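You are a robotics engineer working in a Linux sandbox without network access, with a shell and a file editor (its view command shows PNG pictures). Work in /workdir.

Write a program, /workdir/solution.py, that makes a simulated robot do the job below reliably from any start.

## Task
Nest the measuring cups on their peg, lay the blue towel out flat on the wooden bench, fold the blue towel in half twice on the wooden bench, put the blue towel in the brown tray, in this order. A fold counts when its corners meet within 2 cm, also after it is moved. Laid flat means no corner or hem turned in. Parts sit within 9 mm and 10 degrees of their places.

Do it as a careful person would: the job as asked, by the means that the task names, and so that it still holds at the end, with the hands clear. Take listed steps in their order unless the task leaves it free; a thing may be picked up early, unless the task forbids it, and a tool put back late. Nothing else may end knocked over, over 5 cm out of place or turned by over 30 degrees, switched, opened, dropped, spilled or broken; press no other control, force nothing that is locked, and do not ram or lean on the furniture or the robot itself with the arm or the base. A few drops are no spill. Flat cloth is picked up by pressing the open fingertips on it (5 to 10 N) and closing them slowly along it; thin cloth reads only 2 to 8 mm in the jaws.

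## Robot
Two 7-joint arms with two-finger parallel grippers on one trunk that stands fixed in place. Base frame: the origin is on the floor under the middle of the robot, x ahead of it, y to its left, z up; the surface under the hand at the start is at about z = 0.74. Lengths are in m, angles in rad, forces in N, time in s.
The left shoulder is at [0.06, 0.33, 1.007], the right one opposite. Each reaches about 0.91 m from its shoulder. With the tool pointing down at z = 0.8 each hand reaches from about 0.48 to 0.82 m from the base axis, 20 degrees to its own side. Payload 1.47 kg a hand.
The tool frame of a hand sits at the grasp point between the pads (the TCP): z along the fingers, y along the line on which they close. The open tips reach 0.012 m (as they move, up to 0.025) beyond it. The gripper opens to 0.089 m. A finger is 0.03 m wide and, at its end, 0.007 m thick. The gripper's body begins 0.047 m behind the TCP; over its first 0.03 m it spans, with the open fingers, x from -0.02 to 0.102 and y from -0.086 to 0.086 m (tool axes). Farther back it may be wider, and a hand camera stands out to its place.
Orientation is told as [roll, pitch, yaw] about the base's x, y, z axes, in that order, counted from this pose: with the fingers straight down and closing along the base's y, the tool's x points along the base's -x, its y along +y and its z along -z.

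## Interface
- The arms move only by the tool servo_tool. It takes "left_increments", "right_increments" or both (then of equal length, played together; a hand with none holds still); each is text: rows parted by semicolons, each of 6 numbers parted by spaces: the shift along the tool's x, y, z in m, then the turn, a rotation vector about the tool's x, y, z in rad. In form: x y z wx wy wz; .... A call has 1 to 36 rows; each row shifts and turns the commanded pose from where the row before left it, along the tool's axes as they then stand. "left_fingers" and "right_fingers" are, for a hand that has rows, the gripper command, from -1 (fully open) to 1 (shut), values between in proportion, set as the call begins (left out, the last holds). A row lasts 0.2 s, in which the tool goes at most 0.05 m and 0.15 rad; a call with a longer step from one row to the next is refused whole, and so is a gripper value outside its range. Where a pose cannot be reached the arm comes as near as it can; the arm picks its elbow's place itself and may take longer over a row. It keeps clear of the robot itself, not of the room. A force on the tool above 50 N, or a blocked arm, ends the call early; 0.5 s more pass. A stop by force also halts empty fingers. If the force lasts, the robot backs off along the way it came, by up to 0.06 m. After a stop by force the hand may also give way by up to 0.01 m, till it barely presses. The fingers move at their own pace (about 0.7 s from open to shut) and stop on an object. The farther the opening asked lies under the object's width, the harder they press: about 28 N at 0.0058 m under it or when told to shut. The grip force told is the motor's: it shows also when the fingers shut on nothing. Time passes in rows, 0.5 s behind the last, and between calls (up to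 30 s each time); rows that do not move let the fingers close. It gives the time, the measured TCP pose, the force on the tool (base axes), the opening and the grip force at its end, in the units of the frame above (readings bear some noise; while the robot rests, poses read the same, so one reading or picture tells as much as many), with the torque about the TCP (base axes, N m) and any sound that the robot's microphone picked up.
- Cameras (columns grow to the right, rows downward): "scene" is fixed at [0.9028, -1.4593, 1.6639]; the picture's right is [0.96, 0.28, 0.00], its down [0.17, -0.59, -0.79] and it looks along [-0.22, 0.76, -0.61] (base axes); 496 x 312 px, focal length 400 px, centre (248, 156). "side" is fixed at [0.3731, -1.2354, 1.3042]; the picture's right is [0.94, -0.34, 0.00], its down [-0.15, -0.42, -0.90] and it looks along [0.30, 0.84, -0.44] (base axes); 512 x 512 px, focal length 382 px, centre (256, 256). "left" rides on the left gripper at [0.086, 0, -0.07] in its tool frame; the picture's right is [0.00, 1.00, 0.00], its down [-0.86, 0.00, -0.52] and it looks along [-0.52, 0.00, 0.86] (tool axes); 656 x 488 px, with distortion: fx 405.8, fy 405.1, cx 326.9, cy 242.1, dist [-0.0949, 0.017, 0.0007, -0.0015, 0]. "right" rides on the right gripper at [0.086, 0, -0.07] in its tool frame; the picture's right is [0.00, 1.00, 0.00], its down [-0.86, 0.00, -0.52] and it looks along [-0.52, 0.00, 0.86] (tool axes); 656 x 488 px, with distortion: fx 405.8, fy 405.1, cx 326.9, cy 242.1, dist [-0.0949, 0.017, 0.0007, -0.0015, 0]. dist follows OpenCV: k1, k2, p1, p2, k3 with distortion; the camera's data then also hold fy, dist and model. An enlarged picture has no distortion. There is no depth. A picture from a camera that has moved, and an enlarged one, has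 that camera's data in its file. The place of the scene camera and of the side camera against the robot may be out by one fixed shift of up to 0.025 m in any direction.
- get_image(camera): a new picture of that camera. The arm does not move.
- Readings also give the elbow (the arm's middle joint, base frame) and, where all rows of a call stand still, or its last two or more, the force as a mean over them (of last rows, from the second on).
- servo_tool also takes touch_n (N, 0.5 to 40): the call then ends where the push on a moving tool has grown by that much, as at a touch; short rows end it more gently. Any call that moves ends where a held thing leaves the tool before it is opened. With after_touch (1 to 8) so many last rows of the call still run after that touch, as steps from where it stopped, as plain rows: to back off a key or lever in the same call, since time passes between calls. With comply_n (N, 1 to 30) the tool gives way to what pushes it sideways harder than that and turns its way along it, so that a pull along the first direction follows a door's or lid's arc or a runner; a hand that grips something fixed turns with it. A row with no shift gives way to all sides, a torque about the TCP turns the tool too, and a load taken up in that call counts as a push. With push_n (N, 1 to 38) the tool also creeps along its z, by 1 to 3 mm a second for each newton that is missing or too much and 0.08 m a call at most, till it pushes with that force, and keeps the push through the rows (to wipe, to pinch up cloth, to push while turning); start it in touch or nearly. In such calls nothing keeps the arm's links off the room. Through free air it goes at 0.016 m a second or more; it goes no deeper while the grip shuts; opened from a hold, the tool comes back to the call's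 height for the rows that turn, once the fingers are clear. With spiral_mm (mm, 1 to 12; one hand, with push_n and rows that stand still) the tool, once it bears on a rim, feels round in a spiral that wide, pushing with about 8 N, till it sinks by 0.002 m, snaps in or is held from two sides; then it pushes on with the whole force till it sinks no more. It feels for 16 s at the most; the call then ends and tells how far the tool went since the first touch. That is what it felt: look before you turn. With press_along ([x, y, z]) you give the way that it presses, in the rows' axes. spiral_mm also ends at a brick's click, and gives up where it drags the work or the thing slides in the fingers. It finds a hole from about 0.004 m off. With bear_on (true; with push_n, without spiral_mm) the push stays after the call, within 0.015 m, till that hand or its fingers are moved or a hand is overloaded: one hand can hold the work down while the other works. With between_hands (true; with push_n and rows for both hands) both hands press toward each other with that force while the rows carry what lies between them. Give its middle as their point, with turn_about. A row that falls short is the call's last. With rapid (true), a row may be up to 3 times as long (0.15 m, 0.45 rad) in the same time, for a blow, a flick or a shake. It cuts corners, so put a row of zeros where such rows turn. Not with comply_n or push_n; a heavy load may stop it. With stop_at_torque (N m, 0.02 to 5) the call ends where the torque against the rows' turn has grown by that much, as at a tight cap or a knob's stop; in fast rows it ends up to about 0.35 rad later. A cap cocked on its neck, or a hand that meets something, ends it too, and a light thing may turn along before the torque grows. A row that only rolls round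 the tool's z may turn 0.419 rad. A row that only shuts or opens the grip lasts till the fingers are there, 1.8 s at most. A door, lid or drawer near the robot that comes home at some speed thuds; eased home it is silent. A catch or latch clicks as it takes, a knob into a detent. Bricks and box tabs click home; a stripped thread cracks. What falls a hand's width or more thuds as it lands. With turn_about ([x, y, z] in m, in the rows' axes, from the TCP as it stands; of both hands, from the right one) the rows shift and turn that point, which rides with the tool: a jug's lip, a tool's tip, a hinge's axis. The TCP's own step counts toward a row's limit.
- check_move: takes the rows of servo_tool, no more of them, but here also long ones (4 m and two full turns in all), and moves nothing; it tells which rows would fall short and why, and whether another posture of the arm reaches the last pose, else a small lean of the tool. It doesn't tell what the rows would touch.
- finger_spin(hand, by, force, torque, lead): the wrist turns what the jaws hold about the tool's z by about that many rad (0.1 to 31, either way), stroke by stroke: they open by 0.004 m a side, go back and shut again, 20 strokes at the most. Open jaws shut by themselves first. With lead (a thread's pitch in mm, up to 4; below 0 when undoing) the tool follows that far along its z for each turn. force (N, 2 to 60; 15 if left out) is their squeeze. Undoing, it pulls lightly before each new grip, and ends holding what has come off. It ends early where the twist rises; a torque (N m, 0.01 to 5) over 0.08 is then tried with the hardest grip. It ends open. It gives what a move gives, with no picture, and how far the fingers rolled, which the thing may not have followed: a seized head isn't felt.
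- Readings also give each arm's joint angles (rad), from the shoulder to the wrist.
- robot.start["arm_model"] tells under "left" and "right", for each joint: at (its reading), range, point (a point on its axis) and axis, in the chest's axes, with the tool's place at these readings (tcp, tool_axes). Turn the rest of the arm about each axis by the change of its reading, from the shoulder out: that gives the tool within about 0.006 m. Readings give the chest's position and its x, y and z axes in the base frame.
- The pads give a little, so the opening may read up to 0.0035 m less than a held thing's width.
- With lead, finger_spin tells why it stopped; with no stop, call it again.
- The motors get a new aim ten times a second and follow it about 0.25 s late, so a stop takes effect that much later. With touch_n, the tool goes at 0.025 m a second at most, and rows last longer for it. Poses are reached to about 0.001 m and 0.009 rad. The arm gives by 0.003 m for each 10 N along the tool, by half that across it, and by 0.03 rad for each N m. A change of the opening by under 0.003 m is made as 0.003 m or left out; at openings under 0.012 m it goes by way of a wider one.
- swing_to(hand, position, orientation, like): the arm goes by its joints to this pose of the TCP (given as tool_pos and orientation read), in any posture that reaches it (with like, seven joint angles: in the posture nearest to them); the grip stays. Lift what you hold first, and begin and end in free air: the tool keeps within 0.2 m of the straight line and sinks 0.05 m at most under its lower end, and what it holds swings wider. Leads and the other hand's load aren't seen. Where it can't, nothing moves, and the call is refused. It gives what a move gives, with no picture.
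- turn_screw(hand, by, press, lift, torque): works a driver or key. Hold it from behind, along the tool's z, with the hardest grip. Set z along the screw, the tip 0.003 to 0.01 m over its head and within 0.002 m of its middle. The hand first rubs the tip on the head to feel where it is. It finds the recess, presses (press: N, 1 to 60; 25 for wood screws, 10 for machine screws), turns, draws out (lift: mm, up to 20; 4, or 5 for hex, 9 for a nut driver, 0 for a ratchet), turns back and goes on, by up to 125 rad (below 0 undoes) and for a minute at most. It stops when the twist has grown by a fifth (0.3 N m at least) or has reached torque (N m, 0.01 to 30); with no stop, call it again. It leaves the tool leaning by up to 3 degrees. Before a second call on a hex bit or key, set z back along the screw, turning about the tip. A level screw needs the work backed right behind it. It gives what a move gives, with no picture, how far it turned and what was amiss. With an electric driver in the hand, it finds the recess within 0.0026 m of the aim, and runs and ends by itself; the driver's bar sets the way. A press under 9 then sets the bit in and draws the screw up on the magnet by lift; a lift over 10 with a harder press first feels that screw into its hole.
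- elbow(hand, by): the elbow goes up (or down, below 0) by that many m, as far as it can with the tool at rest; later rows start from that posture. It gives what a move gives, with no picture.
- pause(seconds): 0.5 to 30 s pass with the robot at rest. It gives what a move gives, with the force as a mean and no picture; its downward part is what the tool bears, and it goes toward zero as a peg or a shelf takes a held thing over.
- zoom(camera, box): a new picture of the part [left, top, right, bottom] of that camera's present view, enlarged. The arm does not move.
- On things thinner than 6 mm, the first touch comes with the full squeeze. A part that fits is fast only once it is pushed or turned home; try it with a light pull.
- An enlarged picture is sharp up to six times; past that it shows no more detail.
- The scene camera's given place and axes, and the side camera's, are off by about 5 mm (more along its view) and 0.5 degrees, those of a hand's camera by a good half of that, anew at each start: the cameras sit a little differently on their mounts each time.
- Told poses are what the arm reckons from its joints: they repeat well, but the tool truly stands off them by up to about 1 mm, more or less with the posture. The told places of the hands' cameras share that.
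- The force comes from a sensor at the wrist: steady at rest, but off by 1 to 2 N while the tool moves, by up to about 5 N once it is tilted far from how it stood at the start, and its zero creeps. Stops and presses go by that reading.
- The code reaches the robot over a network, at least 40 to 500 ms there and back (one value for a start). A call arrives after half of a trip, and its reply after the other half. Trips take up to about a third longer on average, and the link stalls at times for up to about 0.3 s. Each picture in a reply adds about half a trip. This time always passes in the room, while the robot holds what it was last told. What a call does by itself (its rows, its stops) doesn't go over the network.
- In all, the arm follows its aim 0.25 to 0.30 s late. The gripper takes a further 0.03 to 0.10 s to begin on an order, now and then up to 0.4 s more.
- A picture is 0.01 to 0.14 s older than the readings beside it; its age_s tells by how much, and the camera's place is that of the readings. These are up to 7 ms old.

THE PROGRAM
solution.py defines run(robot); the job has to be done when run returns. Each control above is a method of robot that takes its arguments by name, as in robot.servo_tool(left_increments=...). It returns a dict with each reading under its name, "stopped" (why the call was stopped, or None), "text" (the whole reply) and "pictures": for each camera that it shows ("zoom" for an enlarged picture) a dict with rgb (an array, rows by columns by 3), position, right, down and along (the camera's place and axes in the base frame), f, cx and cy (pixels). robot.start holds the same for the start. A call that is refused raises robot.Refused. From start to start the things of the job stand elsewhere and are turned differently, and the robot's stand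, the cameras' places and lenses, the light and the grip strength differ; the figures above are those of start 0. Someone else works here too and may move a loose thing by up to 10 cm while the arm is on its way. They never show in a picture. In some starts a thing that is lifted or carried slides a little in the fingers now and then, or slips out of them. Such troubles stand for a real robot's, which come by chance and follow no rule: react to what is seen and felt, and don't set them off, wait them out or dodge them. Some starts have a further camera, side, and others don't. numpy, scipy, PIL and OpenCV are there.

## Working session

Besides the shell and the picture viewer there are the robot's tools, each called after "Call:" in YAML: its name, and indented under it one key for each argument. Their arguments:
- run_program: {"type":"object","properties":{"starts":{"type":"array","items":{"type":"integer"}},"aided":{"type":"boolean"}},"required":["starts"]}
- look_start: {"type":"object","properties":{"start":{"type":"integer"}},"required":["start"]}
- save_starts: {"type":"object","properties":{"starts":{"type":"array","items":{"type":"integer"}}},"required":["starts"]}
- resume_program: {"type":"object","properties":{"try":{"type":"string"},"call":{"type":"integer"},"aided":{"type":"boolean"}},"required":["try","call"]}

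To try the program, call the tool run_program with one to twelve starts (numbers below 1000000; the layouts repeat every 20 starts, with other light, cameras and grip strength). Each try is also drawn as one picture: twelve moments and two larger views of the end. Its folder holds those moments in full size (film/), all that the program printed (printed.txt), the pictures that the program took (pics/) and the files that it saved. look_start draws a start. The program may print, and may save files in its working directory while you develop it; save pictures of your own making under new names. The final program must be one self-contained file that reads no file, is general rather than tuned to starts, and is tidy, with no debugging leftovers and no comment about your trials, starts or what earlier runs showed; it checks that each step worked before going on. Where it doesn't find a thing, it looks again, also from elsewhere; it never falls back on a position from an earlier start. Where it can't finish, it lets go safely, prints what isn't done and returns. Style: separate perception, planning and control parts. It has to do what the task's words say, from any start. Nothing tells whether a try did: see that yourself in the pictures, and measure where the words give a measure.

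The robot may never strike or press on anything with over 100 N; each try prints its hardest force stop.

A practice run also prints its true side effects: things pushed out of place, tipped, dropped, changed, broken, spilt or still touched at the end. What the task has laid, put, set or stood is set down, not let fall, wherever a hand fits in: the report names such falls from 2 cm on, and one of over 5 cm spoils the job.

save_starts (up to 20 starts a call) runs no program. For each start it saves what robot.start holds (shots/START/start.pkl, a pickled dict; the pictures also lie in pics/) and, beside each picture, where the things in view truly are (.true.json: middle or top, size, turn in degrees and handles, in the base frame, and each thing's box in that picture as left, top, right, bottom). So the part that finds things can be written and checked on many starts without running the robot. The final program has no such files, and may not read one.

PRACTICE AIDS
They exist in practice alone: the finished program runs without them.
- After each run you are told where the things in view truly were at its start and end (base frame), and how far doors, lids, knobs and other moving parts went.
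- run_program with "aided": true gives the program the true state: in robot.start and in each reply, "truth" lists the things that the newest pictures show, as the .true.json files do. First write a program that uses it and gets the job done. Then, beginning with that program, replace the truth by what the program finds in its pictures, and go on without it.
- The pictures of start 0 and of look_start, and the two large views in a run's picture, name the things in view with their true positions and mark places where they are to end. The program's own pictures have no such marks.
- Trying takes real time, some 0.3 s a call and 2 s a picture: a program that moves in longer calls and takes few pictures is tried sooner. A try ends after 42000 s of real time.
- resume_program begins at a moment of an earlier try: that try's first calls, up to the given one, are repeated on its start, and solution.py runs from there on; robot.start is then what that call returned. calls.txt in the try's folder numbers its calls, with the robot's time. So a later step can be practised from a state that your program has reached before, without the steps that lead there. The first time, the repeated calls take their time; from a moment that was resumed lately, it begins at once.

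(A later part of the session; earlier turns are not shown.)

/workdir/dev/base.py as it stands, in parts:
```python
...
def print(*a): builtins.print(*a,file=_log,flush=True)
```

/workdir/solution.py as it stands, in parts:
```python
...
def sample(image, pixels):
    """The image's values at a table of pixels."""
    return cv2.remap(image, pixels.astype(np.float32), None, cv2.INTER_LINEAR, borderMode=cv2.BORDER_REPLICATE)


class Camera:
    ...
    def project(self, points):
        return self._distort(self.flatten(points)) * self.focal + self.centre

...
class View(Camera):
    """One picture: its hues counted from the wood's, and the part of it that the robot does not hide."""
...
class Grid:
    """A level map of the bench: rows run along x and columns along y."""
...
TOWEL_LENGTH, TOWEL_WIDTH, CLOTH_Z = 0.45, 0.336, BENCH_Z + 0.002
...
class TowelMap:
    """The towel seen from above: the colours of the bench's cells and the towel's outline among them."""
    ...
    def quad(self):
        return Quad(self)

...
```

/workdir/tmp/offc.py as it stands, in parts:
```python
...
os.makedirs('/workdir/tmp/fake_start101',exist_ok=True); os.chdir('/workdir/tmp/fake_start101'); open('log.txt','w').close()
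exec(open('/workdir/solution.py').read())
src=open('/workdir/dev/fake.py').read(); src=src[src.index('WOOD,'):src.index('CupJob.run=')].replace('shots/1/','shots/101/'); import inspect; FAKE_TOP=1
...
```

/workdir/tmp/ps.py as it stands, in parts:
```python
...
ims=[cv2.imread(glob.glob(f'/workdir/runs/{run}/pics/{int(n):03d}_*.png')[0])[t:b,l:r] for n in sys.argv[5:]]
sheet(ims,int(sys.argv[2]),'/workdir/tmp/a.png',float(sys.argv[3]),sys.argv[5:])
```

Call:
run_program:
  starts: [136,137,138,139,140,141,142,143,144,145,146,147]
  aided: false

```text
start 136: the program ran to its end; ended at 672 s after 336 calls; force stops 0; side effects: none; picture: runs/055_start136/film.png
truly, at the start (base frame, m): teal measuring cup middle [0.388, 0.201, 0.784], turned -85.0 degrees; yellow measuring cup middle [0.345, 0.385, 0.769], turned 96.0 degrees; pink measuring cup middle [0.532, 0.234, 0.772], turned -175.0 degrees; orange measuring cup middle [0.681, 0.248, 0.76], turned -126.0 degrees; white measuring cup middle [0.528, 0.399, 0.772], turned 124.0 degrees; blue towel middle [0.455, -0.13, 0.76], its own corners [[0.576, -0.191, 0.741], [0.46, -0.075, 0.747], [0.5, -0.073, 0.761], [0.346, -0.253, 0.741]], 31% lying open; wooden bench top [0.615, -0.11, 0.74], turned -90.0 degrees; linen tray top [0.414, -0.437, 0.746], turned -101.0 degrees; cup board middle [0.478, 0.268, 0.746], turned -85.0 degrees; brown tray middle [0.414, -0.437, 0.757], turned -101.0 degrees
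truly, at the end (base frame, m): teal measuring cup middle [0.387, 0.201, 0.784], turned -85.0 degrees; yellow measuring cup middle [0.383, 0.2, 0.777], turned -85.0 degrees; pink measuring cup middle [0.379, 0.2, 0.782], turned -85.0 degrees; orange measuring cup middle [0.376, 0.199, 0.787], turned -85.0 degrees; white measuring cup middle [0.374, 0.199, 0.792], turned -84.0 degrees; blue towel middle [0.411, -0.449, 0.75], its own corners [[0.527, -0.386, 0.753], [0.529, -0.386, 0.752], [0.529, -0.382, 0.751], [0.526, -0.39, 0.748]], 26% lying open; wooden bench top [0.615, -0.11, 0.74], turned -90.0 degrees; linen tray top [0.412, -0.444, 0.746], turned -101.0 degrees; brown tray middle [0.412, -0.444, 0.757], turned -101.0 degrees; cup board middle [0.478, 0.268, 0.746], turned -85.0 degrees
The job is done.

start 137: the program ran to its end; ended at 1044 s after 483 calls; force stops 0; side effects: none; picture: runs/055_start137/film.png
truly, at the start (base frame, m): teal measuring cup middle [0.36, 0.23, 0.784], turned -88.0 degrees; yellow measuring cup middle [0.314, 0.419, 0.772], turned 177.0 degrees; pink measuring cup middle [0.506, 0.255, 0.772], turned -178.0 degrees; orange measuring cup middle [0.678, 0.183, 0.759], turned 119.0 degrees; white measuring cup middle [0.534, 0.395, 0.772], turned 119.0 degrees; blue towel middle [0.43, -0.077, 0.76], its own corners [[0.519, -0.158, 0.741], [0.462, -0.01, 0.754], [0.48, -0.032, 0.764], [0.326, -0.169, 0.741]], 28% lying open; wooden bench top [0.615, -0.11, 0.74], turned -90.0 degrees; linen tray top [0.429, -0.434, 0.746], turned -106.0 degrees; cup board middle [0.454, 0.292, 0.746], turned -88.0 degrees
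truly, at the end (base frame, m): teal measuring cup middle [0.36, 0.23, 0.784], turned -88.0 degrees; yellow measuring cup middle [0.355, 0.231, 0.777], turned -88.0 degrees; pink measuring cup middle [0.352, 0.23, 0.782], turned -87.0 degrees; orange measuring cup middle [0.349, 0.23, 0.787], turned -87.0 degrees; white measuring cup middle [0.346, 0.23, 0.792], turned -86.0 degrees; blue towel middle [0.417, -0.45, 0.75], its own corners [[0.334, -0.35, 0.762], [0.338, -0.342, 0.749], [0.332, -0.342, 0.748], [0.337, -0.347, 0.747]], 26% lying open; wooden bench top [0.615, -0.11, 0.74], turned -90.0 degrees; linen tray top [0.426, -0.443, 0.746], turned -107.0 degrees; brown tray middle [0.426, -0.443, 0.757], turned -107.0 degrees; cup board middle [0.454, 0.292, 0.746], turned -88.0 degrees
The job is done.

start 138: the program ran to its end; ended at 2694 s after 1299 calls; force stops 0; side effects: none; picture: runs/055_start138/film.png
truly, at the start (base frame, m): teal measuring cup middle [0.338, 0.207, 0.784], turned -90.0 degrees; yellow measuring cup middle [0.345, 0.406, 0.765], turned -131.0 degrees; pink measuring cup middle [0.485, 0.227, 0.772], turned -180.0 degrees; orange measuring cup middle [0.701, 0.2, 0.76], turned 76.0 degrees; white measuring cup middle [0.582, 0.383, 0.772], turned 138.0 degrees; blue towel middle [0.382, -0.082, 0.761], its own corners [[0.464, -0.185, 0.751], [0.416, -0.026, 0.741], [0.464, -0.032, 0.767], [0.289, -0.173, 0.741]], 29% lying open; wooden bench top [0.615, -0.11, 0.74], turned -90.0 degrees; linen tray top [0.434, -0.418, 0.746], turned -78.0 degrees; cup board middle [0.435, 0.265, 0.746], turned -90.0 degrees
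truly, at the end (base frame, m): teal measuring cup middle [0.338, 0.207, 0.784], turned -90.0 degrees; yellow measuring cup middle [0.333, 0.208, 0.777], turned -89.0 degrees; pink measuring cup middle [0.33, 0.209, 0.782], turned -90.0 degrees; orange measuring cup middle [0.327, 0.208, 0.787], turned -89.0 degrees; white measuring cup middle [0.324, 0.207, 0.792], turned -89.0 degrees; blue towel middle [0.443, -0.424, 0.75], its own corners [[0.534, -0.326, 0.753], [0.527, -0.322, 0.755], [0.531, -0.324, 0.751], [0.527, -0.325, 0.748]], 26% lying open; wooden bench top [0.615, -0.11, 0.74], turned -90.0 degrees; linen tray top [0.435, -0.423, 0.746], turned -78.0 degrees; brown tray middle [0.435, -0.423, 0.757], turned -78.0 degrees; cup board middle [0.435, 0.265, 0.746], turned -90.0 degrees
The job is done.

start 139: the program ran to its end; ended at 1236 s after 594 calls; force stops 0; side effects: none; picture: runs/055_start139/film.png
truly, at the start (base frame, m): teal measuring cup middle [0.388, 0.235, 0.784], turned -119.0 degrees; yellow measuring cup middle [0.39, 0.444, 0.762], turned 175.0 degrees; pink measuring cup middle [0.543, 0.263, 0.772], turned -176.0 degrees; orange measuring cup middle [0.665, 0.172, 0.772], turned -21.0 degrees; white measuring cup middle [0.566, 0.443, 0.772], turned 170.0 degrees; blue towel middle [0.486, -0.115, 0.762], its own corners [[0.607, -0.145, 0.747], [0.479, -0.038, 0.747], [0.506, -0.052, 0.77], [0.472, -0.264, 0.741]], 26% lying open; wooden bench top [0.665, -0.06, 0.74], turned -90.0 degrees; linen tray top [0.468, -0.441, 0.746], turned -108.0 degrees
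truly, at the end (base frame, m): teal measuring cup middle [0.389, 0.235, 0.784], turned -119.0 degrees; yellow measuring cup middle [0.385, 0.238, 0.777], turned -119.0 degrees; pink measuring cup middle [0.382, 0.24, 0.782], turned -118.0 degrees; orange measuring cup middle [0.379, 0.241, 0.787], turned -120.0 degrees; white measuring cup middle [0.377, 0.242, 0.792], turned -119.0 degrees; blue towel middle [0.461, -0.448, 0.75], its own corners [[0.378, -0.34, 0.757], [0.383, -0.339, 0.756], [0.38, -0.339, 0.748], [0.384, -0.342, 0.747]], 26% lying open; wooden bench top [0.665, -0.06, 0.74], turned -90.0 degrees; linen tray top [0.467, -0.446, 0.746], turned -108.0 degrees; brown tray middle [0.467, -0.446, 0.757], turned -108.0 degrees; cup board middle [0.49, 0.298, 0.746], turned -86.0 degrees
The job is done.

start 140: the program ran to its end; ended at 578 s after 260 calls; force stops 0; side effects: none; picture: runs/055_start140/film.png
truly, at the start (base frame, m): teal measuring cup middle [0.438, 0.175, 0.784], turned -91.0 degrees; yellow measuring cup middle [0.403, 0.354, 0.772], turned -114.0 degrees; pink measuring cup middle [0.585, 0.193, 0.772], turned 179.0 degrees; orange measuring cup middle [0.678, 0.066, 0.756], turned 1.0 degrees; white measuring cup middle [0.668, 0.331, 0.772], turned 101.0 degrees; blue towel middle [0.412, -0.174, 0.765], its own corners [[0.491, -0.258, 0.741], [0.449, -0.118, 0.76], [0.411, -0.122, 0.815], [0.359, -0.29, 0.742]], 22% lying open; wooden bench top [0.665, -0.16, 0.74], turned -90.0 degrees; linen tray top [0.472, -0.551, 0.746], turned -80.0 degrees; cup board middle [0.535, 0.232, 0.746], turned -91.0 degrees
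truly, at the end (base frame, m): teal measuring cup middle [0.438, 0.175, 0.784], turned -91.0 degrees; yellow measuring cup middle [0.433, 0.174, 0.777], turned -91.0 degrees; pink measuring cup middle [0.432, 0.174, 0.782], turned -92.0 degrees; orange measuring cup middle [0.427, 0.173, 0.787], turned -94.0 degrees; white measuring cup middle [0.425, 0.174, 0.792], turned -92.0 degrees; blue towel middle [0.477, -0.554, 0.75], its own corners [[0.57, -0.457, 0.755], [0.567, -0.454, 0.754], [0.569, -0.453, 0.751], [0.569, -0.458, 0.749]], 26% lying open; wooden bench top [0.665, -0.16, 0.74], turned -90.0 degrees; linen tray top [0.473, -0.553, 0.746], turned -80.0 degrees; brown tray middle [0.473, -0.553, 0.757], turned -80.0 degrees; cup board middle [0.535, 0.232, 0.746], turned -91.0 degrees
The job is done.

start 141: the program ran to its end; ended at 570 s after 293 calls; force stops 0; side effects: none; picture: runs/055_start141/film.png
truly, at the start (base frame, m): teal measuring cup middle [0.376, 0.245, 0.784], turned -93.0 degrees; yellow measuring cup middle [0.342, 0.414, 0.774], turned -36.0 degrees; pink measuring cup middle [0.528, 0.246, 0.772], turned -163.0 degrees; orange measuring cup middle [0.742, 0.291, 0.76], turned 142.0 degrees; white measuring cup middle [0.556, 0.413, 0.772], turned -145.0 degrees; blue towel middle [0.448, -0.02, 0.759], its own corners [[0.518, -0.128, 0.741], [0.47, 0.037, 0.741], [0.515, 0.026, 0.761], [0.332, -0.106, 0.742]], 29% lying open; wooden bench top [0.665, -0.06, 0.74], turned -90.0 degrees; linen tray top [0.459, -0.418, 0.746], turned -103.0 degrees; cup board middle [0.476, 0.299, 0.746], turned -93.0 degrees; brown tray middle [0.459, -0.418, 0.757], turned -103.0 degrees
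truly, at the end (base frame, m): teal measuring cup middle [0.376, 0.245, 0.784], turned -93.0 degrees; yellow measuring cup middle [0.372, 0.247, 0.777], turned -92.0 degrees; pink measuring cup middle [0.369, 0.247, 0.782], turned -92.0 degrees; orange measuring cup middle [0.365, 0.248, 0.787], turned -92.0 degrees; white measuring cup middle [0.362, 0.248, 0.792], turned -92.0 degrees; blue towel middle [0.449, -0.43, 0.75], its own corners [[0.364, -0.323, 0.749], [0.366, -0.326, 0.747], [0.37, -0.325, 0.751], [0.368, -0.322, 0.749]], 26% lying open; wooden bench top [0.665, -0.06, 0.74], turned -90.0 degrees; linen tray top [0.457, -0.424, 0.746], turned -103.0 degrees; brown tray middle [0.457, -0.424, 0.757], turned -103.0 degrees; cup board middle [0.476, 0.299, 0.746], turned -93.0 degrees
The job is done.

start 142: the program ran to its end; ended at 629 s after 311 calls; force stops 0; side effects: none; picture: runs/055_start142/film.png
truly, at the start (base frame, m): teal measuring cup middle [0.344, 0.186, 0.784], turned -90.0 degrees; yellow measuring cup middle [0.354, 0.348, 0.772], turned 158.0 degrees; pink measuring cup middle [0.49, 0.205, 0.772], turned -180.0 degrees; orange measuring cup middle [0.602, 0.197, 0.772], turned 23.0 degrees; white measuring cup middle [0.57, 0.346, 0.772], turned 124.0 degrees; blue towel middle [0.403, -0.055, 0.761], its own corners [[0.498, -0.135, 0.741], [0.423, 0.003, 0.752], [0.448, -0.009, 0.762], [0.335, -0.171, 0.742]], 27% lying open; wooden bench top [0.615, -0.11, 0.74], turned -90.0 degrees; linen tray top [0.424, -0.418, 0.746], turned -94.0 degrees; cup board middle [0.44, 0.244, 0.746], turned -90.0 degrees; brown tray middle [0.424, -0.418, 0.757], turned -94.0 degrees
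truly, at the end (base frame, m): teal measuring cup middle [0.344, 0.186, 0.784], turned -90.0 degrees; yellow measuring cup middle [0.339, 0.185, 0.777], turned -90.0 degrees; pink measuring cup middle [0.336, 0.185, 0.782], turned -90.0 degrees; orange measuring cup middle [0.333, 0.185, 0.787], turned -91.0 degrees; white measuring cup middle [0.33, 0.185, 0.792], turned -90.0 degrees; blue towel middle [0.428, -0.44, 0.75], its own corners [[0.539, -0.365, 0.749], [0.538, -0.363, 0.748], [0.541, -0.367, 0.758], [0.532, -0.361, 0.76]], 26% lying open; wooden bench top [0.615, -0.11, 0.74], turned -90.0 degrees; linen tray top [0.423, -0.426, 0.746], turned -94.0 degrees; brown tray middle [0.423, -0.426, 0.757], turned -94.0 degrees; cup board middle [0.44, 0.244, 0.746], turned -90.0 degrees
The job is done.

start 143: the program ran to its end; ended at 1112 s after 488 calls; force stops 0; side effects: none; picture: runs/055_start143/film.png
truly, at the start (base frame, m): teal measuring cup middle [0.407, 0.136, 0.784], turned -15.0 degrees; yellow measuring cup middle [0.496, 0.399, 0.768], turned 101.0 degrees; pink measuring cup middle [0.535, 0.227, 0.772], turned -180.0 degrees; orange measuring cup middle [0.712, 0.135, 0.756], turned 69.0 degrees; white measuring cup middle [0.661, 0.321, 0.772], turned 21.0 degrees; blue towel middle [0.475, -0.034, 0.759], its own corners [[0.553, -0.141, 0.741], [0.515, 0.031, 0.741], [0.579, 0.073, 0.76], [0.318, -0.08, 0.741]], 33% lying open; wooden bench top [0.665, -0.11, 0.74], turned -90.0 degrees; linen tray top [0.472, -0.387, 0.746], turned -108.0 degrees; cup board middle [0.485, 0.265, 0.746], turned -90.0 degrees; brown tray middle [0.472, -0.387, 0.757], turned -108.0 degrees
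truly, at the end (base frame, m): teal measuring cup middle [0.407, 0.136, 0.784], turned -15.0 degrees; yellow measuring cup middle [0.406, 0.131, 0.777], turned -15.0 degrees; pink measuring cup middle [0.404, 0.128, 0.782], turned -15.0 degrees; orange measuring cup middle [0.404, 0.125, 0.787], turned -15.0 degrees; white measuring cup middle [0.403, 0.122, 0.792], turned -15.0 degrees; blue towel middle [0.467, -0.413, 0.749], its own corners [[0.599, -0.384, 0.751], [0.594, -0.366, 0.751], [0.593, -0.366, 0.749], [0.592, -0.373, 0.747]], 27% lying open; wooden bench top [0.665, -0.11, 0.74], turned -90.0 degrees; linen tray top [0.464, -0.401, 0.746], turned -108.0 degrees; brown tray middle [0.464, -0.401, 0.757], turned -108.0 degrees; cup board middle [0.485, 0.265, 0.746], turned -90.0 degrees
The job is done.

start 144: the program ran to its end; ended at 736 s after 363 calls; force stops 0; side effects: none; picture: runs/055_start144/film.png
truly, at the start (base frame, m): teal measuring cup middle [0.352, 0.195, 0.784], turned -29.0 degrees; yellow measuring cup middle [0.383, 0.382, 0.772], turned 137.0 degrees; pink measuring cup middle [0.511, 0.243, 0.772], turned 173.0 degrees; orange measuring cup middle [0.641, 0.103, 0.757], turned 31.0 degrees; white measuring cup middle [0.627, 0.387, 0.772], turned 152.0 degrees; blue towel middle [0.422, -0.187, 0.761], its own corners [[0.538, -0.233, 0.743], [0.421, -0.117, 0.759], [0.437, -0.127, 0.774], [0.382, -0.307, 0.761]], 26% lying open; wooden bench top [0.615, -0.11, 0.74], turned -90.0 degrees; linen tray top [0.398, -0.419, 0.746], turned -80.0 degrees; cup board middle [0.466, 0.288, 0.746], turned -97.0 degrees; brown tray middle [0.398, -0.419, 0.757], turned -80.0 degrees
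truly, at the end (base frame, m): teal measuring cup middle [0.352, 0.194, 0.784], turned -29.0 degrees; yellow measuring cup middle [0.35, 0.19, 0.777], turned -29.0 degrees; pink measuring cup middle [0.349, 0.187, 0.782], turned -29.0 degrees; orange measuring cup middle [0.347, 0.184, 0.787], turned -29.0 degrees; white measuring cup middle [0.346, 0.182, 0.792], turned -28.0 degrees; blue towel middle [0.4, -0.432, 0.75], its own corners [[0.285, -0.363, 0.748], [0.283, -0.367, 0.747], [0.284, -0.364, 0.75], [0.292, -0.361, 0.75]], 26% lying open; wooden bench top [0.615, -0.11, 0.74], turned -90.0 degrees; linen tray top [0.399, -0.427, 0.746], turned -81.0 degrees; brown tray middle [0.399, -0.427, 0.757], turned -81.0 degrees; cup board middle [0.466, 0.288, 0.746], turned -97.0 degrees
The job is done.

start 145: the program ran to its end; ended at 4901 s after 2281 calls; force stops 0; side effects: none; picture: runs/055_start145/film.png
truly, at the start (base frame, m): teal measuring cup middle [0.367, 0.225, 0.784], turned -28.0 degrees; yellow measuring cup middle [0.42, 0.469, 0.772], turned 180.0 degrees; pink measuring cup middle [0.514, 0.297, 0.772], turned 175.0 degrees; orange measuring cup middle [0.704, 0.246, 0.757], turned 71.0 degrees; white measuring cup middle [0.582, 0.455, 0.772], turned 111.0 degrees; blue towel middle [0.445, -0.039, 0.761], its own corners [[0.532, -0.132, 0.741], [0.459, 0.016, 0.741], [0.516, 0.082, 0.755], [0.341, -0.14, 0.741]], 29% lying open; wooden bench top [0.615, -0.06, 0.74], turned -90.0 degrees; linen tray top [0.395, -0.432, 0.746], turned -91.0 degrees; cup board middle [0.468, 0.34, 0.746], turned -95.0 degrees; brown tray middle [0.395, -0.432, 0.757], turned -91.0 degrees
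truly, at the end (base frame, m): teal measuring cup middle [0.367, 0.225, 0.784], turned -28.0 degrees; yellow measuring cup middle [0.364, 0.221, 0.777], turned -28.0 degrees; pink measuring cup middle [0.363, 0.217, 0.782], turned -29.0 degrees; orange measuring cup middle [0.362, 0.215, 0.787], turned -28.0 degrees; white measuring cup middle [0.36, 0.212, 0.792], turned -29.0 degrees; blue towel middle [0.395, -0.447, 0.75], its own corners [[0.502, -0.368, 0.761], [0.502, -0.364, 0.751], [0.5, -0.366, 0.75], [0.497, -0.364, 0.749]], 25% lying open; wooden bench top [0.615, -0.06, 0.74], turned -90.0 degrees; linen tray top [0.395, -0.444, 0.746], turned -91.0 degrees; brown tray middle [0.395, -0.444, 0.757], turned -91.0 degrees; cup board middle [0.468, 0.34, 0.746], turned -95.0 degrees
The job is done.

start 146: the program ran to its end; ended at 1283 s after 612 calls; force stops 0; side effects: none; picture: runs/055_start146/film.png
truly, at the start (base frame, m): teal measuring cup middle [0.335, 0.226, 0.784], turned -100.0 degrees; yellow measuring cup middle [0.357, 0.465, 0.764], turned 147.0 degrees; pink measuring cup middle [0.498, 0.286, 0.772], turned -178.0 degrees; orange measuring cup middle [0.682, 0.187, 0.757], turned 66.0 degrees; white measuring cup middle [0.595, 0.387, 0.772], turned -168.0 degrees; blue towel middle [0.435, -0.12, 0.762], its own corners [[0.552, -0.184, 0.741], [0.424, -0.073, 0.741], [0.46, -0.072, 0.774], [0.405, -0.251, 0.742]], 26% lying open; wooden bench top [0.615, -0.06, 0.74], turned -90.0 degrees; linen tray top [0.428, -0.435, 0.746], turned -88.0 degrees; cup board middle [0.447, 0.323, 0.746], turned -88.0 degrees
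truly, at the end (base frame, m): teal measuring cup middle [0.335, 0.226, 0.784], turned -100.0 degrees; yellow measuring cup middle [0.331, 0.226, 0.777], turned -100.0 degrees; pink measuring cup middle [0.327, 0.227, 0.782], turned -100.0 degrees; orange measuring cup middle [0.325, 0.228, 0.787], turned -100.0 degrees; white measuring cup middle [0.321, 0.228, 0.792], turned -100.0 degrees; blue towel middle [0.427, -0.441, 0.75], its own corners [[0.526, -0.352, 0.762], [0.528, -0.35, 0.751], [0.525, -0.351, 0.75], [0.527, -0.355, 0.748]], 26% lying open; wooden bench top [0.615, -0.06, 0.74], turned -90.0 degrees; linen tray top [0.428, -0.437, 0.746], turned -88.0 degrees; brown tray middle [0.428, -0.437, 0.757], turned -88.0 degrees; cup board middle [0.447, 0.323, 0.746], turned -88.0 degrees
The job is done.

start 147: the program ran to its end; ended at 504 s after 248 calls; force stops 0; side effects: none; picture: runs/055_start147/film.png
truly, at the start (base frame, m): teal measuring cup middle [0.349, 0.186, 0.784], turned -88.0 degrees; yellow measuring cup middle [0.309, 0.345, 0.772], turned 79.0 degrees; pink measuring cup middle [0.494, 0.211, 0.772], turned -178.0 degrees; orange measuring cup middle [0.645, 0.116, 0.765], turned -14.0 degrees; white measuring cup middle [0.565, 0.346, 0.772], turned 81.0 degrees; blue towel middle [0.412, -0.041, 0.763], its own corners [[0.502, -0.13, 0.741], [0.436, 0.02, 0.756], [0.459, 0.0, 0.789], [0.355, -0.161, 0.741]], 24% lying open; wooden bench top [0.615, -0.11, 0.74], turned -90.0 degrees; linen tray top [0.434, -0.468, 0.746], turned -91.0 degrees; cup board middle [0.443, 0.248, 0.746], turned -88.0 degrees; brown tray middle [0.434, -0.468, 0.757], turned -91.0 degrees
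truly, at the end (base frame, m): teal measuring cup middle [0.349, 0.186, 0.784], turned -88.0 degrees; yellow measuring cup middle [0.345, 0.186, 0.777], turned -88.0 degrees; pink measuring cup middle [0.341, 0.186, 0.782], turned -88.0 degrees; orange measuring cup middle [0.338, 0.186, 0.787], turned -88.0 degrees; white measuring cup middle [0.335, 0.186, 0.792], turned -87.0 degrees; blue towel middle [0.434, -0.473, 0.75], its own corners [[0.537, -0.389, 0.753], [0.534, -0.387, 0.753], [0.541, -0.388, 0.75], [0.535, -0.39, 0.747]], 26% lying open; wooden bench top [0.615, -0.11, 0.74], turned -90.0 degrees; linen tray top [0.434, -0.469, 0.746], turned -91.0 degrees; brown tray middle [0.434, -0.469, 0.757], turned -91.0 degrees; cup board middle [0.443, 0.248, 0.746], turned -88.0 degrees
The job is done.
```

```bash
cd /workdir && cmp solution.py src_bak_055/solution_055.txt && cmp solution.py runs/055_start136/solution.py && echo same && cat > tmp/m055.py <<'EOF'
import numpy as np, itertools
# start: towel corners, tray start (x,y,turn), tray end, teal start (x,y,turn), cups at end (x,y,z,turn)
D={
136:([[0.527,-0.386,0.753],[0.529,-0.386,0.752],[0.529,-0.382,0.751],[0.526,-0.39,0.748]],(0.414,-0.437,-101),(0.412,-0.444,-101),(0.388,0.201,-85),[(0.387,0.201,.784,-85),(0.383,0.2,.777,-85),(0.379,0.2,.782,-85),(0.376,0.199,.787,-85),(0.374,0.199,.792,-84)]),
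137:([[0.334,-0.35,0.762],[0.338,-0.342,0.749],[0.332,-0.342,0.748],[0.337,-0.347,0.747]],(0.429,-0.434,-106),(0.426,-0.443,-107),(0.36,0.23,-88),[(0.36,0.23,.784,-88),(0.355,0.231,.777,-88),(0.352,0.23,.782,-87),(0.349,0.23,.787,-87),(0.346,0.23,.792,-86)]),
138:([[0.534,-0.326,0.753],[0.527,-0.322,0.755],[0.531,-0.324,0.751],[0.527,-0.325,0.748]],(0.434,-0.418,-78),(0.435,-0.423,-78),(0.338,0.207,-90),[(0.338,0.207,.784,-90),(0.333,0.208,.777,-89),(0.33,0.209,.782,-90),(0.327,0.208,.787,-89),(0.324,0.207,.792,-89)]),
139:([[0.378,-0.34,0.757],[0.383,-0.339,0.756],[0.38,-0.339,0.748],[0.384,-0.342,0.747]],(0.468,-0.441,-108),(0.467,-0.446,-108),(0.388,0.235,-119),[(0.389,0.235,.784,-119),(0.385,0.238,.777,-119),(0.382,0.24,.782,-118),(0.379,0.241,.787,-120),(0.377,0.242,.792,-119)]),
140:([[0.57,-0.457,0.755],[0.567,-0.454,0.754],[0.569,-0.453,0.751],[0.569,-0.458,0.749]],(0.472,-0.551,-80),(0.473,-0.553,-80),(0.438,0.175,-91),[(0.438,0.175,.784,-91),(0.433,0.174,.777,-91),(0.432,0.174,.782,-92),(0.427,0.173,.787,-94),(0.425,0.174,.792,-92)]),
141:([[0.364,-0.323,0.749],[0.366,-0.326,0.747],[0.37,-0.325,0.751],[0.368,-0.322,0.749]],(0.459,-0.418,-103),(0.457,-0.424,-103),(0.376,0.245,-93),[(0.376,0.245,.784,-93),(0.372,0.247,.777,-92),(0.369,0.247,.782,-92),(0.365,0.248,.787,-92),(0.362,0.248,.792,-92)]),
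142:([[0.539,-0.365,0.749],[0.538,-0.363,0.748],[0.541,-0.367,0.758],[0.532,-0.361,0.76]],(0.424,-0.418,-94),(0.423,-0.426,-94),(0.344,0.186,-90),[(0.344,0.186,.784,-90),(0.339,0.185,.777,-90),(0.336,0.185,.782,-90),(0.333,0.185,.787,-91),(0.33,0.185,.792,-90)]),
143:([[0.599,-0.384,0.751],[0.594,-0.366,0.751],[0.593,-0.366,0.749],[0.592,-0.373,0.747]],(0.472,-0.387,-108),(0.464,-0.401,-108),(0.407,0.136,-15),[(0.407,0.136,.784,-15),(0.406,0.131,.777,-15),(0.404,0.128,.782,-15),(0.404,0.125,.787,-15),(0.403,0.122,.792,-15)]),
144:([[0.285,-0.363,0.748],[0.283,-0.367,0.747],[0.284,-0.364,0.75],[0.292,-0.361,0.75]],(0.398,-0.419,-80),(0.399,-0.427,-81),(0.352,0.195,-29),[(0.352,0.194,.784,-29),(0.35,0.19,.777,-29),(0.349,0.187,.782,-29),(0.347,0.184,.787,-29),(0.346,0.182,.792,-28)]),
145:([[0.502,-0.368,0.761],[0.502,-0.364,0.751],[0.5,-0.366,0.75],[0.497,-0.364,0.749]],(0.395,-0.432,-91),(0.395,-0.444,-91),(0.367,0.225,-28),[(0.367,0.225,.784,-28),(0.364,0.221,.777,-28),(0.363,0.217,.782,-29),(0.362,0.215,.787,-28),(0.36,0.212,.792,-29)]),
146:([[0.526,-0.352,0.762],[0.528,-0.35,0.751],[0.525,-0.351,0.75],[0.527,-0.355,0.748]],(0.428,-0.435,-88),(0.428,-0.437,-88),(0.335,0.226,-100),[(0.335,0.226,.784,-100),(0.331,0.226,.777,-100),(0.327,0.227,.782,-100),(0.325,0.228,.787,-100),(0.321,0.228,.792,-100)]),
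147:([[0.537,-0.389,0.753],[0.534,-0.387,0.753],[0.541,-0.388,0.75],[0.535,-0.39,0.747]],(0.434,-0.468,-91),(0.434,-0.469,-91),(0.349,0.186,-88),[(0.349,0.186,.784,-88),(0.345,0.186,.777,-88),(0.341,0.186,.782,-88),(0.338,0.186,.787,-88),(0.335,0.186,.792,-87)]),
}
for s,(C,t0,t1,teal,cups) in D.items():
    C=np.array(C); m=max(np.linalg.norm(a-b) for a,b in itertools.combinations(C,2))
    a=np.radians(t1[2]); ax=np.array([[np.cos(a),np.sin(a)],[-np.sin(a),np.cos(a)]]); loc=np.abs((C[:,:2]-t1[:2])@ax.T)
    inside=(np.array([0.225,0.29])/2-loc).min()
    b=np.radians(teal[2]); out=np.array([np.sin(b),-np.cos(b)]); cups=np.array(cups)
    off=[np.linalg.norm(c[:2]-teal[:2]-d*out) for c,d in zip(cups,(0,.0045,.008,.011,.014))]
    print(s,'corners %.1f mm'%(m*1e3),'| corners inside tray edge by %.0f mm'%(inside*1e3),'| tray moved %.0f mm'%(1e3*np.hypot(t1[0]-t0[0],t1[1]-t0[1])),'| cups off the stack line ≤%.1f mm, turn ≤%d deg'%(max(off)*1e3,np.abs(cups[:,3]-teal[2]).max()))
EOF
python3 tmp/m055.py; for s in $(seq 136 147); do echo "$s: $(cat runs/055_start$s/printed.txt | tr '\n' ' ')"; done; ls runs/055_start136 runs/055_start136/film; head -5 runs/055_start136/calls.txt
```

```text
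same
136 corners 9.1 mm | corners inside tray edge by 29 mm | tray moved 7 mm | cups off the stack line ≤1.5 mm, turn ≤1 deg
137 corners 16.2 mm | corners inside tray edge by 26 mm | tray moved 9 mm | cups off the stack line ≤1.3 mm, turn ≤2 deg
138 corners 8.7 mm | corners inside tray edge by 28 mm | tray moved 5 mm | cups off the stack line ≤2.0 mm, turn ≤1 deg
139 corners 11.8 mm | corners inside tray edge by 28 mm | tray moved 5 mm | cups off the stack line ≤1.5 mm, turn ≤1 deg
140 corners 6.7 mm | corners inside tray edge by 31 mm | tray moved 2 mm | cups off the stack line ≤2.3 mm, turn ≤3 deg
141 corners 6.6 mm | corners inside tray edge by 32 mm | tray moved 6 mm | cups off the stack line ≤2.4 mm, turn ≤1 deg
142 corners 13.6 mm | corners inside tray edge by 31 mm | tray moved 8 mm | cups off the stack line ≤1.1 mm, turn ≤1 deg
143 corners 19.1 mm | corners inside tray edge by 22 mm | tray moved 16 mm | cups off the stack line ≤1.0 mm, turn ≤0 deg
144 corners 11.2 mm | corners inside tray edge by 31 mm | tray moved 8 mm | cups off the stack line ≤1.4 mm, turn ≤1 deg
145 corners 13.6 mm | corners inside tray edge by 31 mm | tray moved 12 mm | cups off the stack line ≤1.0 mm, turn ≤1 deg
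146 corners 14.4 mm | corners inside tray edge by 29 mm | tray moved 2 mm | cups off the stack line ≤0.9 mm, turn ≤0 deg
147 corners 7.7 mm | corners inside tray edge by 29 mm | tray moved 1 mm | cups off the stack line ≤0.5 mm, turn ≤1 deg
136: The job is done. 
137: The job is done. 
138: The job is done. 
139: The job is done. 
140: The job is done. 
141: The job is done. 
142: The job is done. 
143: The job is done. 
144: The job is done. 
145: The job is done. 
146: The job is done. 
147: The job is done. 
runs/055_start136:
calls.txt
film
film.png
pics
printed.txt
solution.py

runs/055_start136/film:
00_0s.png
01_32s.png
02_70s.png
03_95s.png
04_124s.png
05_155s.png
06_217s.png
07_275s.png
08_345s.png
09_432s.png
10_605s.png
11_672s.png
1 0.1 s get_image
2 0.2 s get_image
3 3.3 s servo_tool
4 3.4 s get_image
5 3.6 s get_image
```

```bash
cd /workdir && python3 - <<'EOF'
import glob,cv2,numpy as np
ims=[]
for s in range(136,148):
    f=sorted(glob.glob(f'runs/055_start{s}/film/*.png'))[-1]; im=cv2.imread(f); 
    im=cv2.resize(im,(496,int(im.shape[0]*496/im.shape[1]))); cv2.putText(im,str(s),(5,20),0,0.7,(0,255,0),2); ims.append(im)
h=max(i.shape[0] for i in ims); ims=[np.pad(i,((0,h-i.shape[0]),(0,0),(0,0))) for i in ims]
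cv2.imwrite('tmp/a.png',np.vstack([np.hstack(ims[i:i+3]) for i in range(0,12,3)]))
EOF
cat > tmp/steps.py <<'EOF'
import sys,glob,json,cv2,numpy as np
exec(open('/workdir/solution.py').read())
def load(f):
    d=json.load(open(f[:-4]+'.json')); d['rgb']=cv2.imread(f)[...,::-1]; return d
class S:
    def __init__(s,y): s.y=y
    def may_be_cloth(s,xy): return (xy[...,0]>0.22)&(xy[...,1]<s.y+0.2)
rows=[]
for s in range(136,148):
    fs=sorted(glob.glob(f'/workdir/runs/055_start{s}/pics/*_right.png'),key=lambda f:int(f.split('/')[-1].split('_')[0]))
    fs=[f for f in fs if json.load(open(f[:-4]+'.json'))['position'][2]>1.28]
    got={}
    for f in fs[::-1]:
        p=load(f); v=View(p); t=TowelMap([v],S(p['position'][1]-0.03))
        if not t.found: continue
        k='tray' if t.share<0.35 and t.middle[1]<-0.3 else 'quarter' if t.share<0.35 else 'half' if t.share<0.7 else 'flat'
        if k not in got: got[k]=(f,t,v)
        if k=='flat': break
    row=[]
    for k in ('flat','half','quarter','tray'):
        f,t,v=got[k]; g=Grid(0.0016,t.middle-[0.27,0.216],t.middle+[0.27,0.216]); pts=np.dstack([g.xy,np.full(g.xy.shape[:2],CLOTH_Z)])
        im=sample(cv2.imread(f),v.project(pts))[:336,:268].copy(); cv2.putText(im,f'{s} {k} #{f.split("/")[-1][:-10]}',(3,14),0,0.5,(0,0,255),1); row.append(im)
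        print(s,k,f.split('/')[-1],np.round(t.quad.sides*1000),'gaps',np.round(t.quad.gaps*1000),flush=True)
    rows.append(np.hstack(row))
for n in range(2): cv2.imwrite(f'/workdir/tmp/st{n}.png',np.vstack([np.hstack(rows[6*n+i:6*n+i+2]) for i in (0,2,4)]))
EOF
timeout 500 python3 tmp/steps.py
```

```text
136 flat 297_right.png [463. 343. 464. 333.] gaps [6. 8. 6. 3.]
136 half 325_right.png [230. 344. 233. 339.] gaps [1. 5. 8. 2.]
136 quarter 362_right.png [180. 233. 175. 224.] gaps [5. 4. 5. 3.]
136 tray 382_right.png [235. 178. 233. 177.] gaps [5. 4. 4. 3.]
137 flat 457_right.png [465. 341. 466. 344.] gaps [3. 5. 7. 5.]
137 half 484_right.png [231. 346. 235. 346.] gaps [3. 6. 5. 3.]
137 quarter 515_right.png [174. 232. 174. 221.] gaps [3. 6. 6. 6.]
137 tray 535_right.png [241. 180. 233. 177.] gaps [4. 6. 5. 2.]
138 flat 1293_right.png [465. 346. 467. 323.] gaps [ 1. 11.  9.  5.]
138 half 1322_right.png [232. 347. 232. 340.] gaps [1. 6. 8. 2.]
138 quarter 1352_right.png [175. 234. 176. 228.] gaps [3. 7. 8. 3.]
138 tray 1371_right.png [242. 179. 233. 177.] gaps [7. 7. 4. 5.]
139 flat 576_right.png [461. 331. 461. 344.] gaps [6. 2. 5. 2.]
139 half 603_right.png [229. 343. 233. 338.] gaps [3. 3. 6. 1.]
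139 quarter 632_right.png [176. 241. 176. 223.] gaps [3. 7. 8. 2.]
139 tray 652_right.png [239. 177. 229. 178.] gaps [4. 4. 5. 4.]
140 flat 216_right.png [464. 341. 463. 342.] gaps [ 1.  4.  6. 10.]
140 half 244_right.png [232. 342. 232. 342.] gaps [3. 3. 4. 4.]
140 quarter 283_right.png [178. 239. 178. 223.] gaps [4. 9. 6. 4.]
140 tray 303_right.png [239. 177. 232. 177.] gaps [6. 4. 4. 1.]
141 flat 255_right.png [461. 337. 459. 339.] gaps [3. 8. 5. 3.]
141 half 284_right.png [230. 338. 230. 338.] gaps [1. 3. 3. 3.]
141 quarter 315_right.png [173. 234. 173. 224.] gaps [3. 4. 6. 2.]
141 tray 336_right.png [239. 178. 230. 173.] gaps [3. 5. 2. 3.]
142 flat 254_right.png [452. 334. 457. 326.] gaps [7. 5. 3. 5.]
142 half 283_right.png [226. 338. 229. 335.] gaps [1. 6. 4. 3.]
142 quarter 336_right.png [173. 236. 170. 220.] gaps [2. 8. 5. 1.]
142 tray 357_right.png [235. 169. 226. 178.] gaps [9. 5. 4. 7.]
143 flat 452_right.png [1229.  186.  381. 1084.] gaps [749.  19.   9.   1.]
143 half 479_right.png [230. 341. 230. 335.] gaps [1. 5. 6. 1.]
143 quarter 514_right.png [174. 232. 172. 223.] gaps [3. 7. 3. 4.]
143 tray 534_right.png [245. 174. 225. 181.] gaps [16.  6.  2.  4.]
144 flat 325_right.png [463. 337. 462. 342.] gaps [3. 3. 3. 6.]
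144 half 357_right.png [233. 346. 233. 338.] gaps [5. 4. 6. 2.]
144 quarter 389_right.png [171. 232. 176. 225.] gaps [3. 5. 8. 5.]
144 tray 409_right.png [238. 181. 231. 172.] gaps [4. 7. 5. 3.]
145 flat 2284_right.png [460. 338. 458. 310.] gaps [1. 7. 5. 5.]
145 half 2310_right.png [231. 340. 226. 335.] gaps [1. 7. 6. 2.]
145 quarter 2342_right.png [175. 232. 172. 220.] gaps [5. 6. 6. 2.]
145 tray 2361_right.png [234. 176. 227. 174.] gaps [6. 3. 2. 4.]
146 flat 572_right.png [462. 333. 462. 343.] gaps [5. 2. 3. 5.]
146 half 601_right.png [232. 341. 232. 337.] gaps [1. 5. 5. 3.]
146 quarter 648_right.png [175. 232. 174. 226.] gaps [2. 6. 6. 4.]
146 tray 668_right.png [236. 176. 232. 176.] gaps [4. 4. 3. 4.]
147 flat 200_right.png [459. 343. 460. 323.] gaps [ 4. 11.  7.  5.]
147 half 231_right.png [230. 343. 230. 338.] gaps [3. 4. 9. 1.]
147 quarter 268_right.png [174. 236. 174. 217.] gaps [3. 9. 7. 2.]
147 tray 288_right.png [239. 176. 225. 176.] gaps [6. 4. 3. 3.]
```

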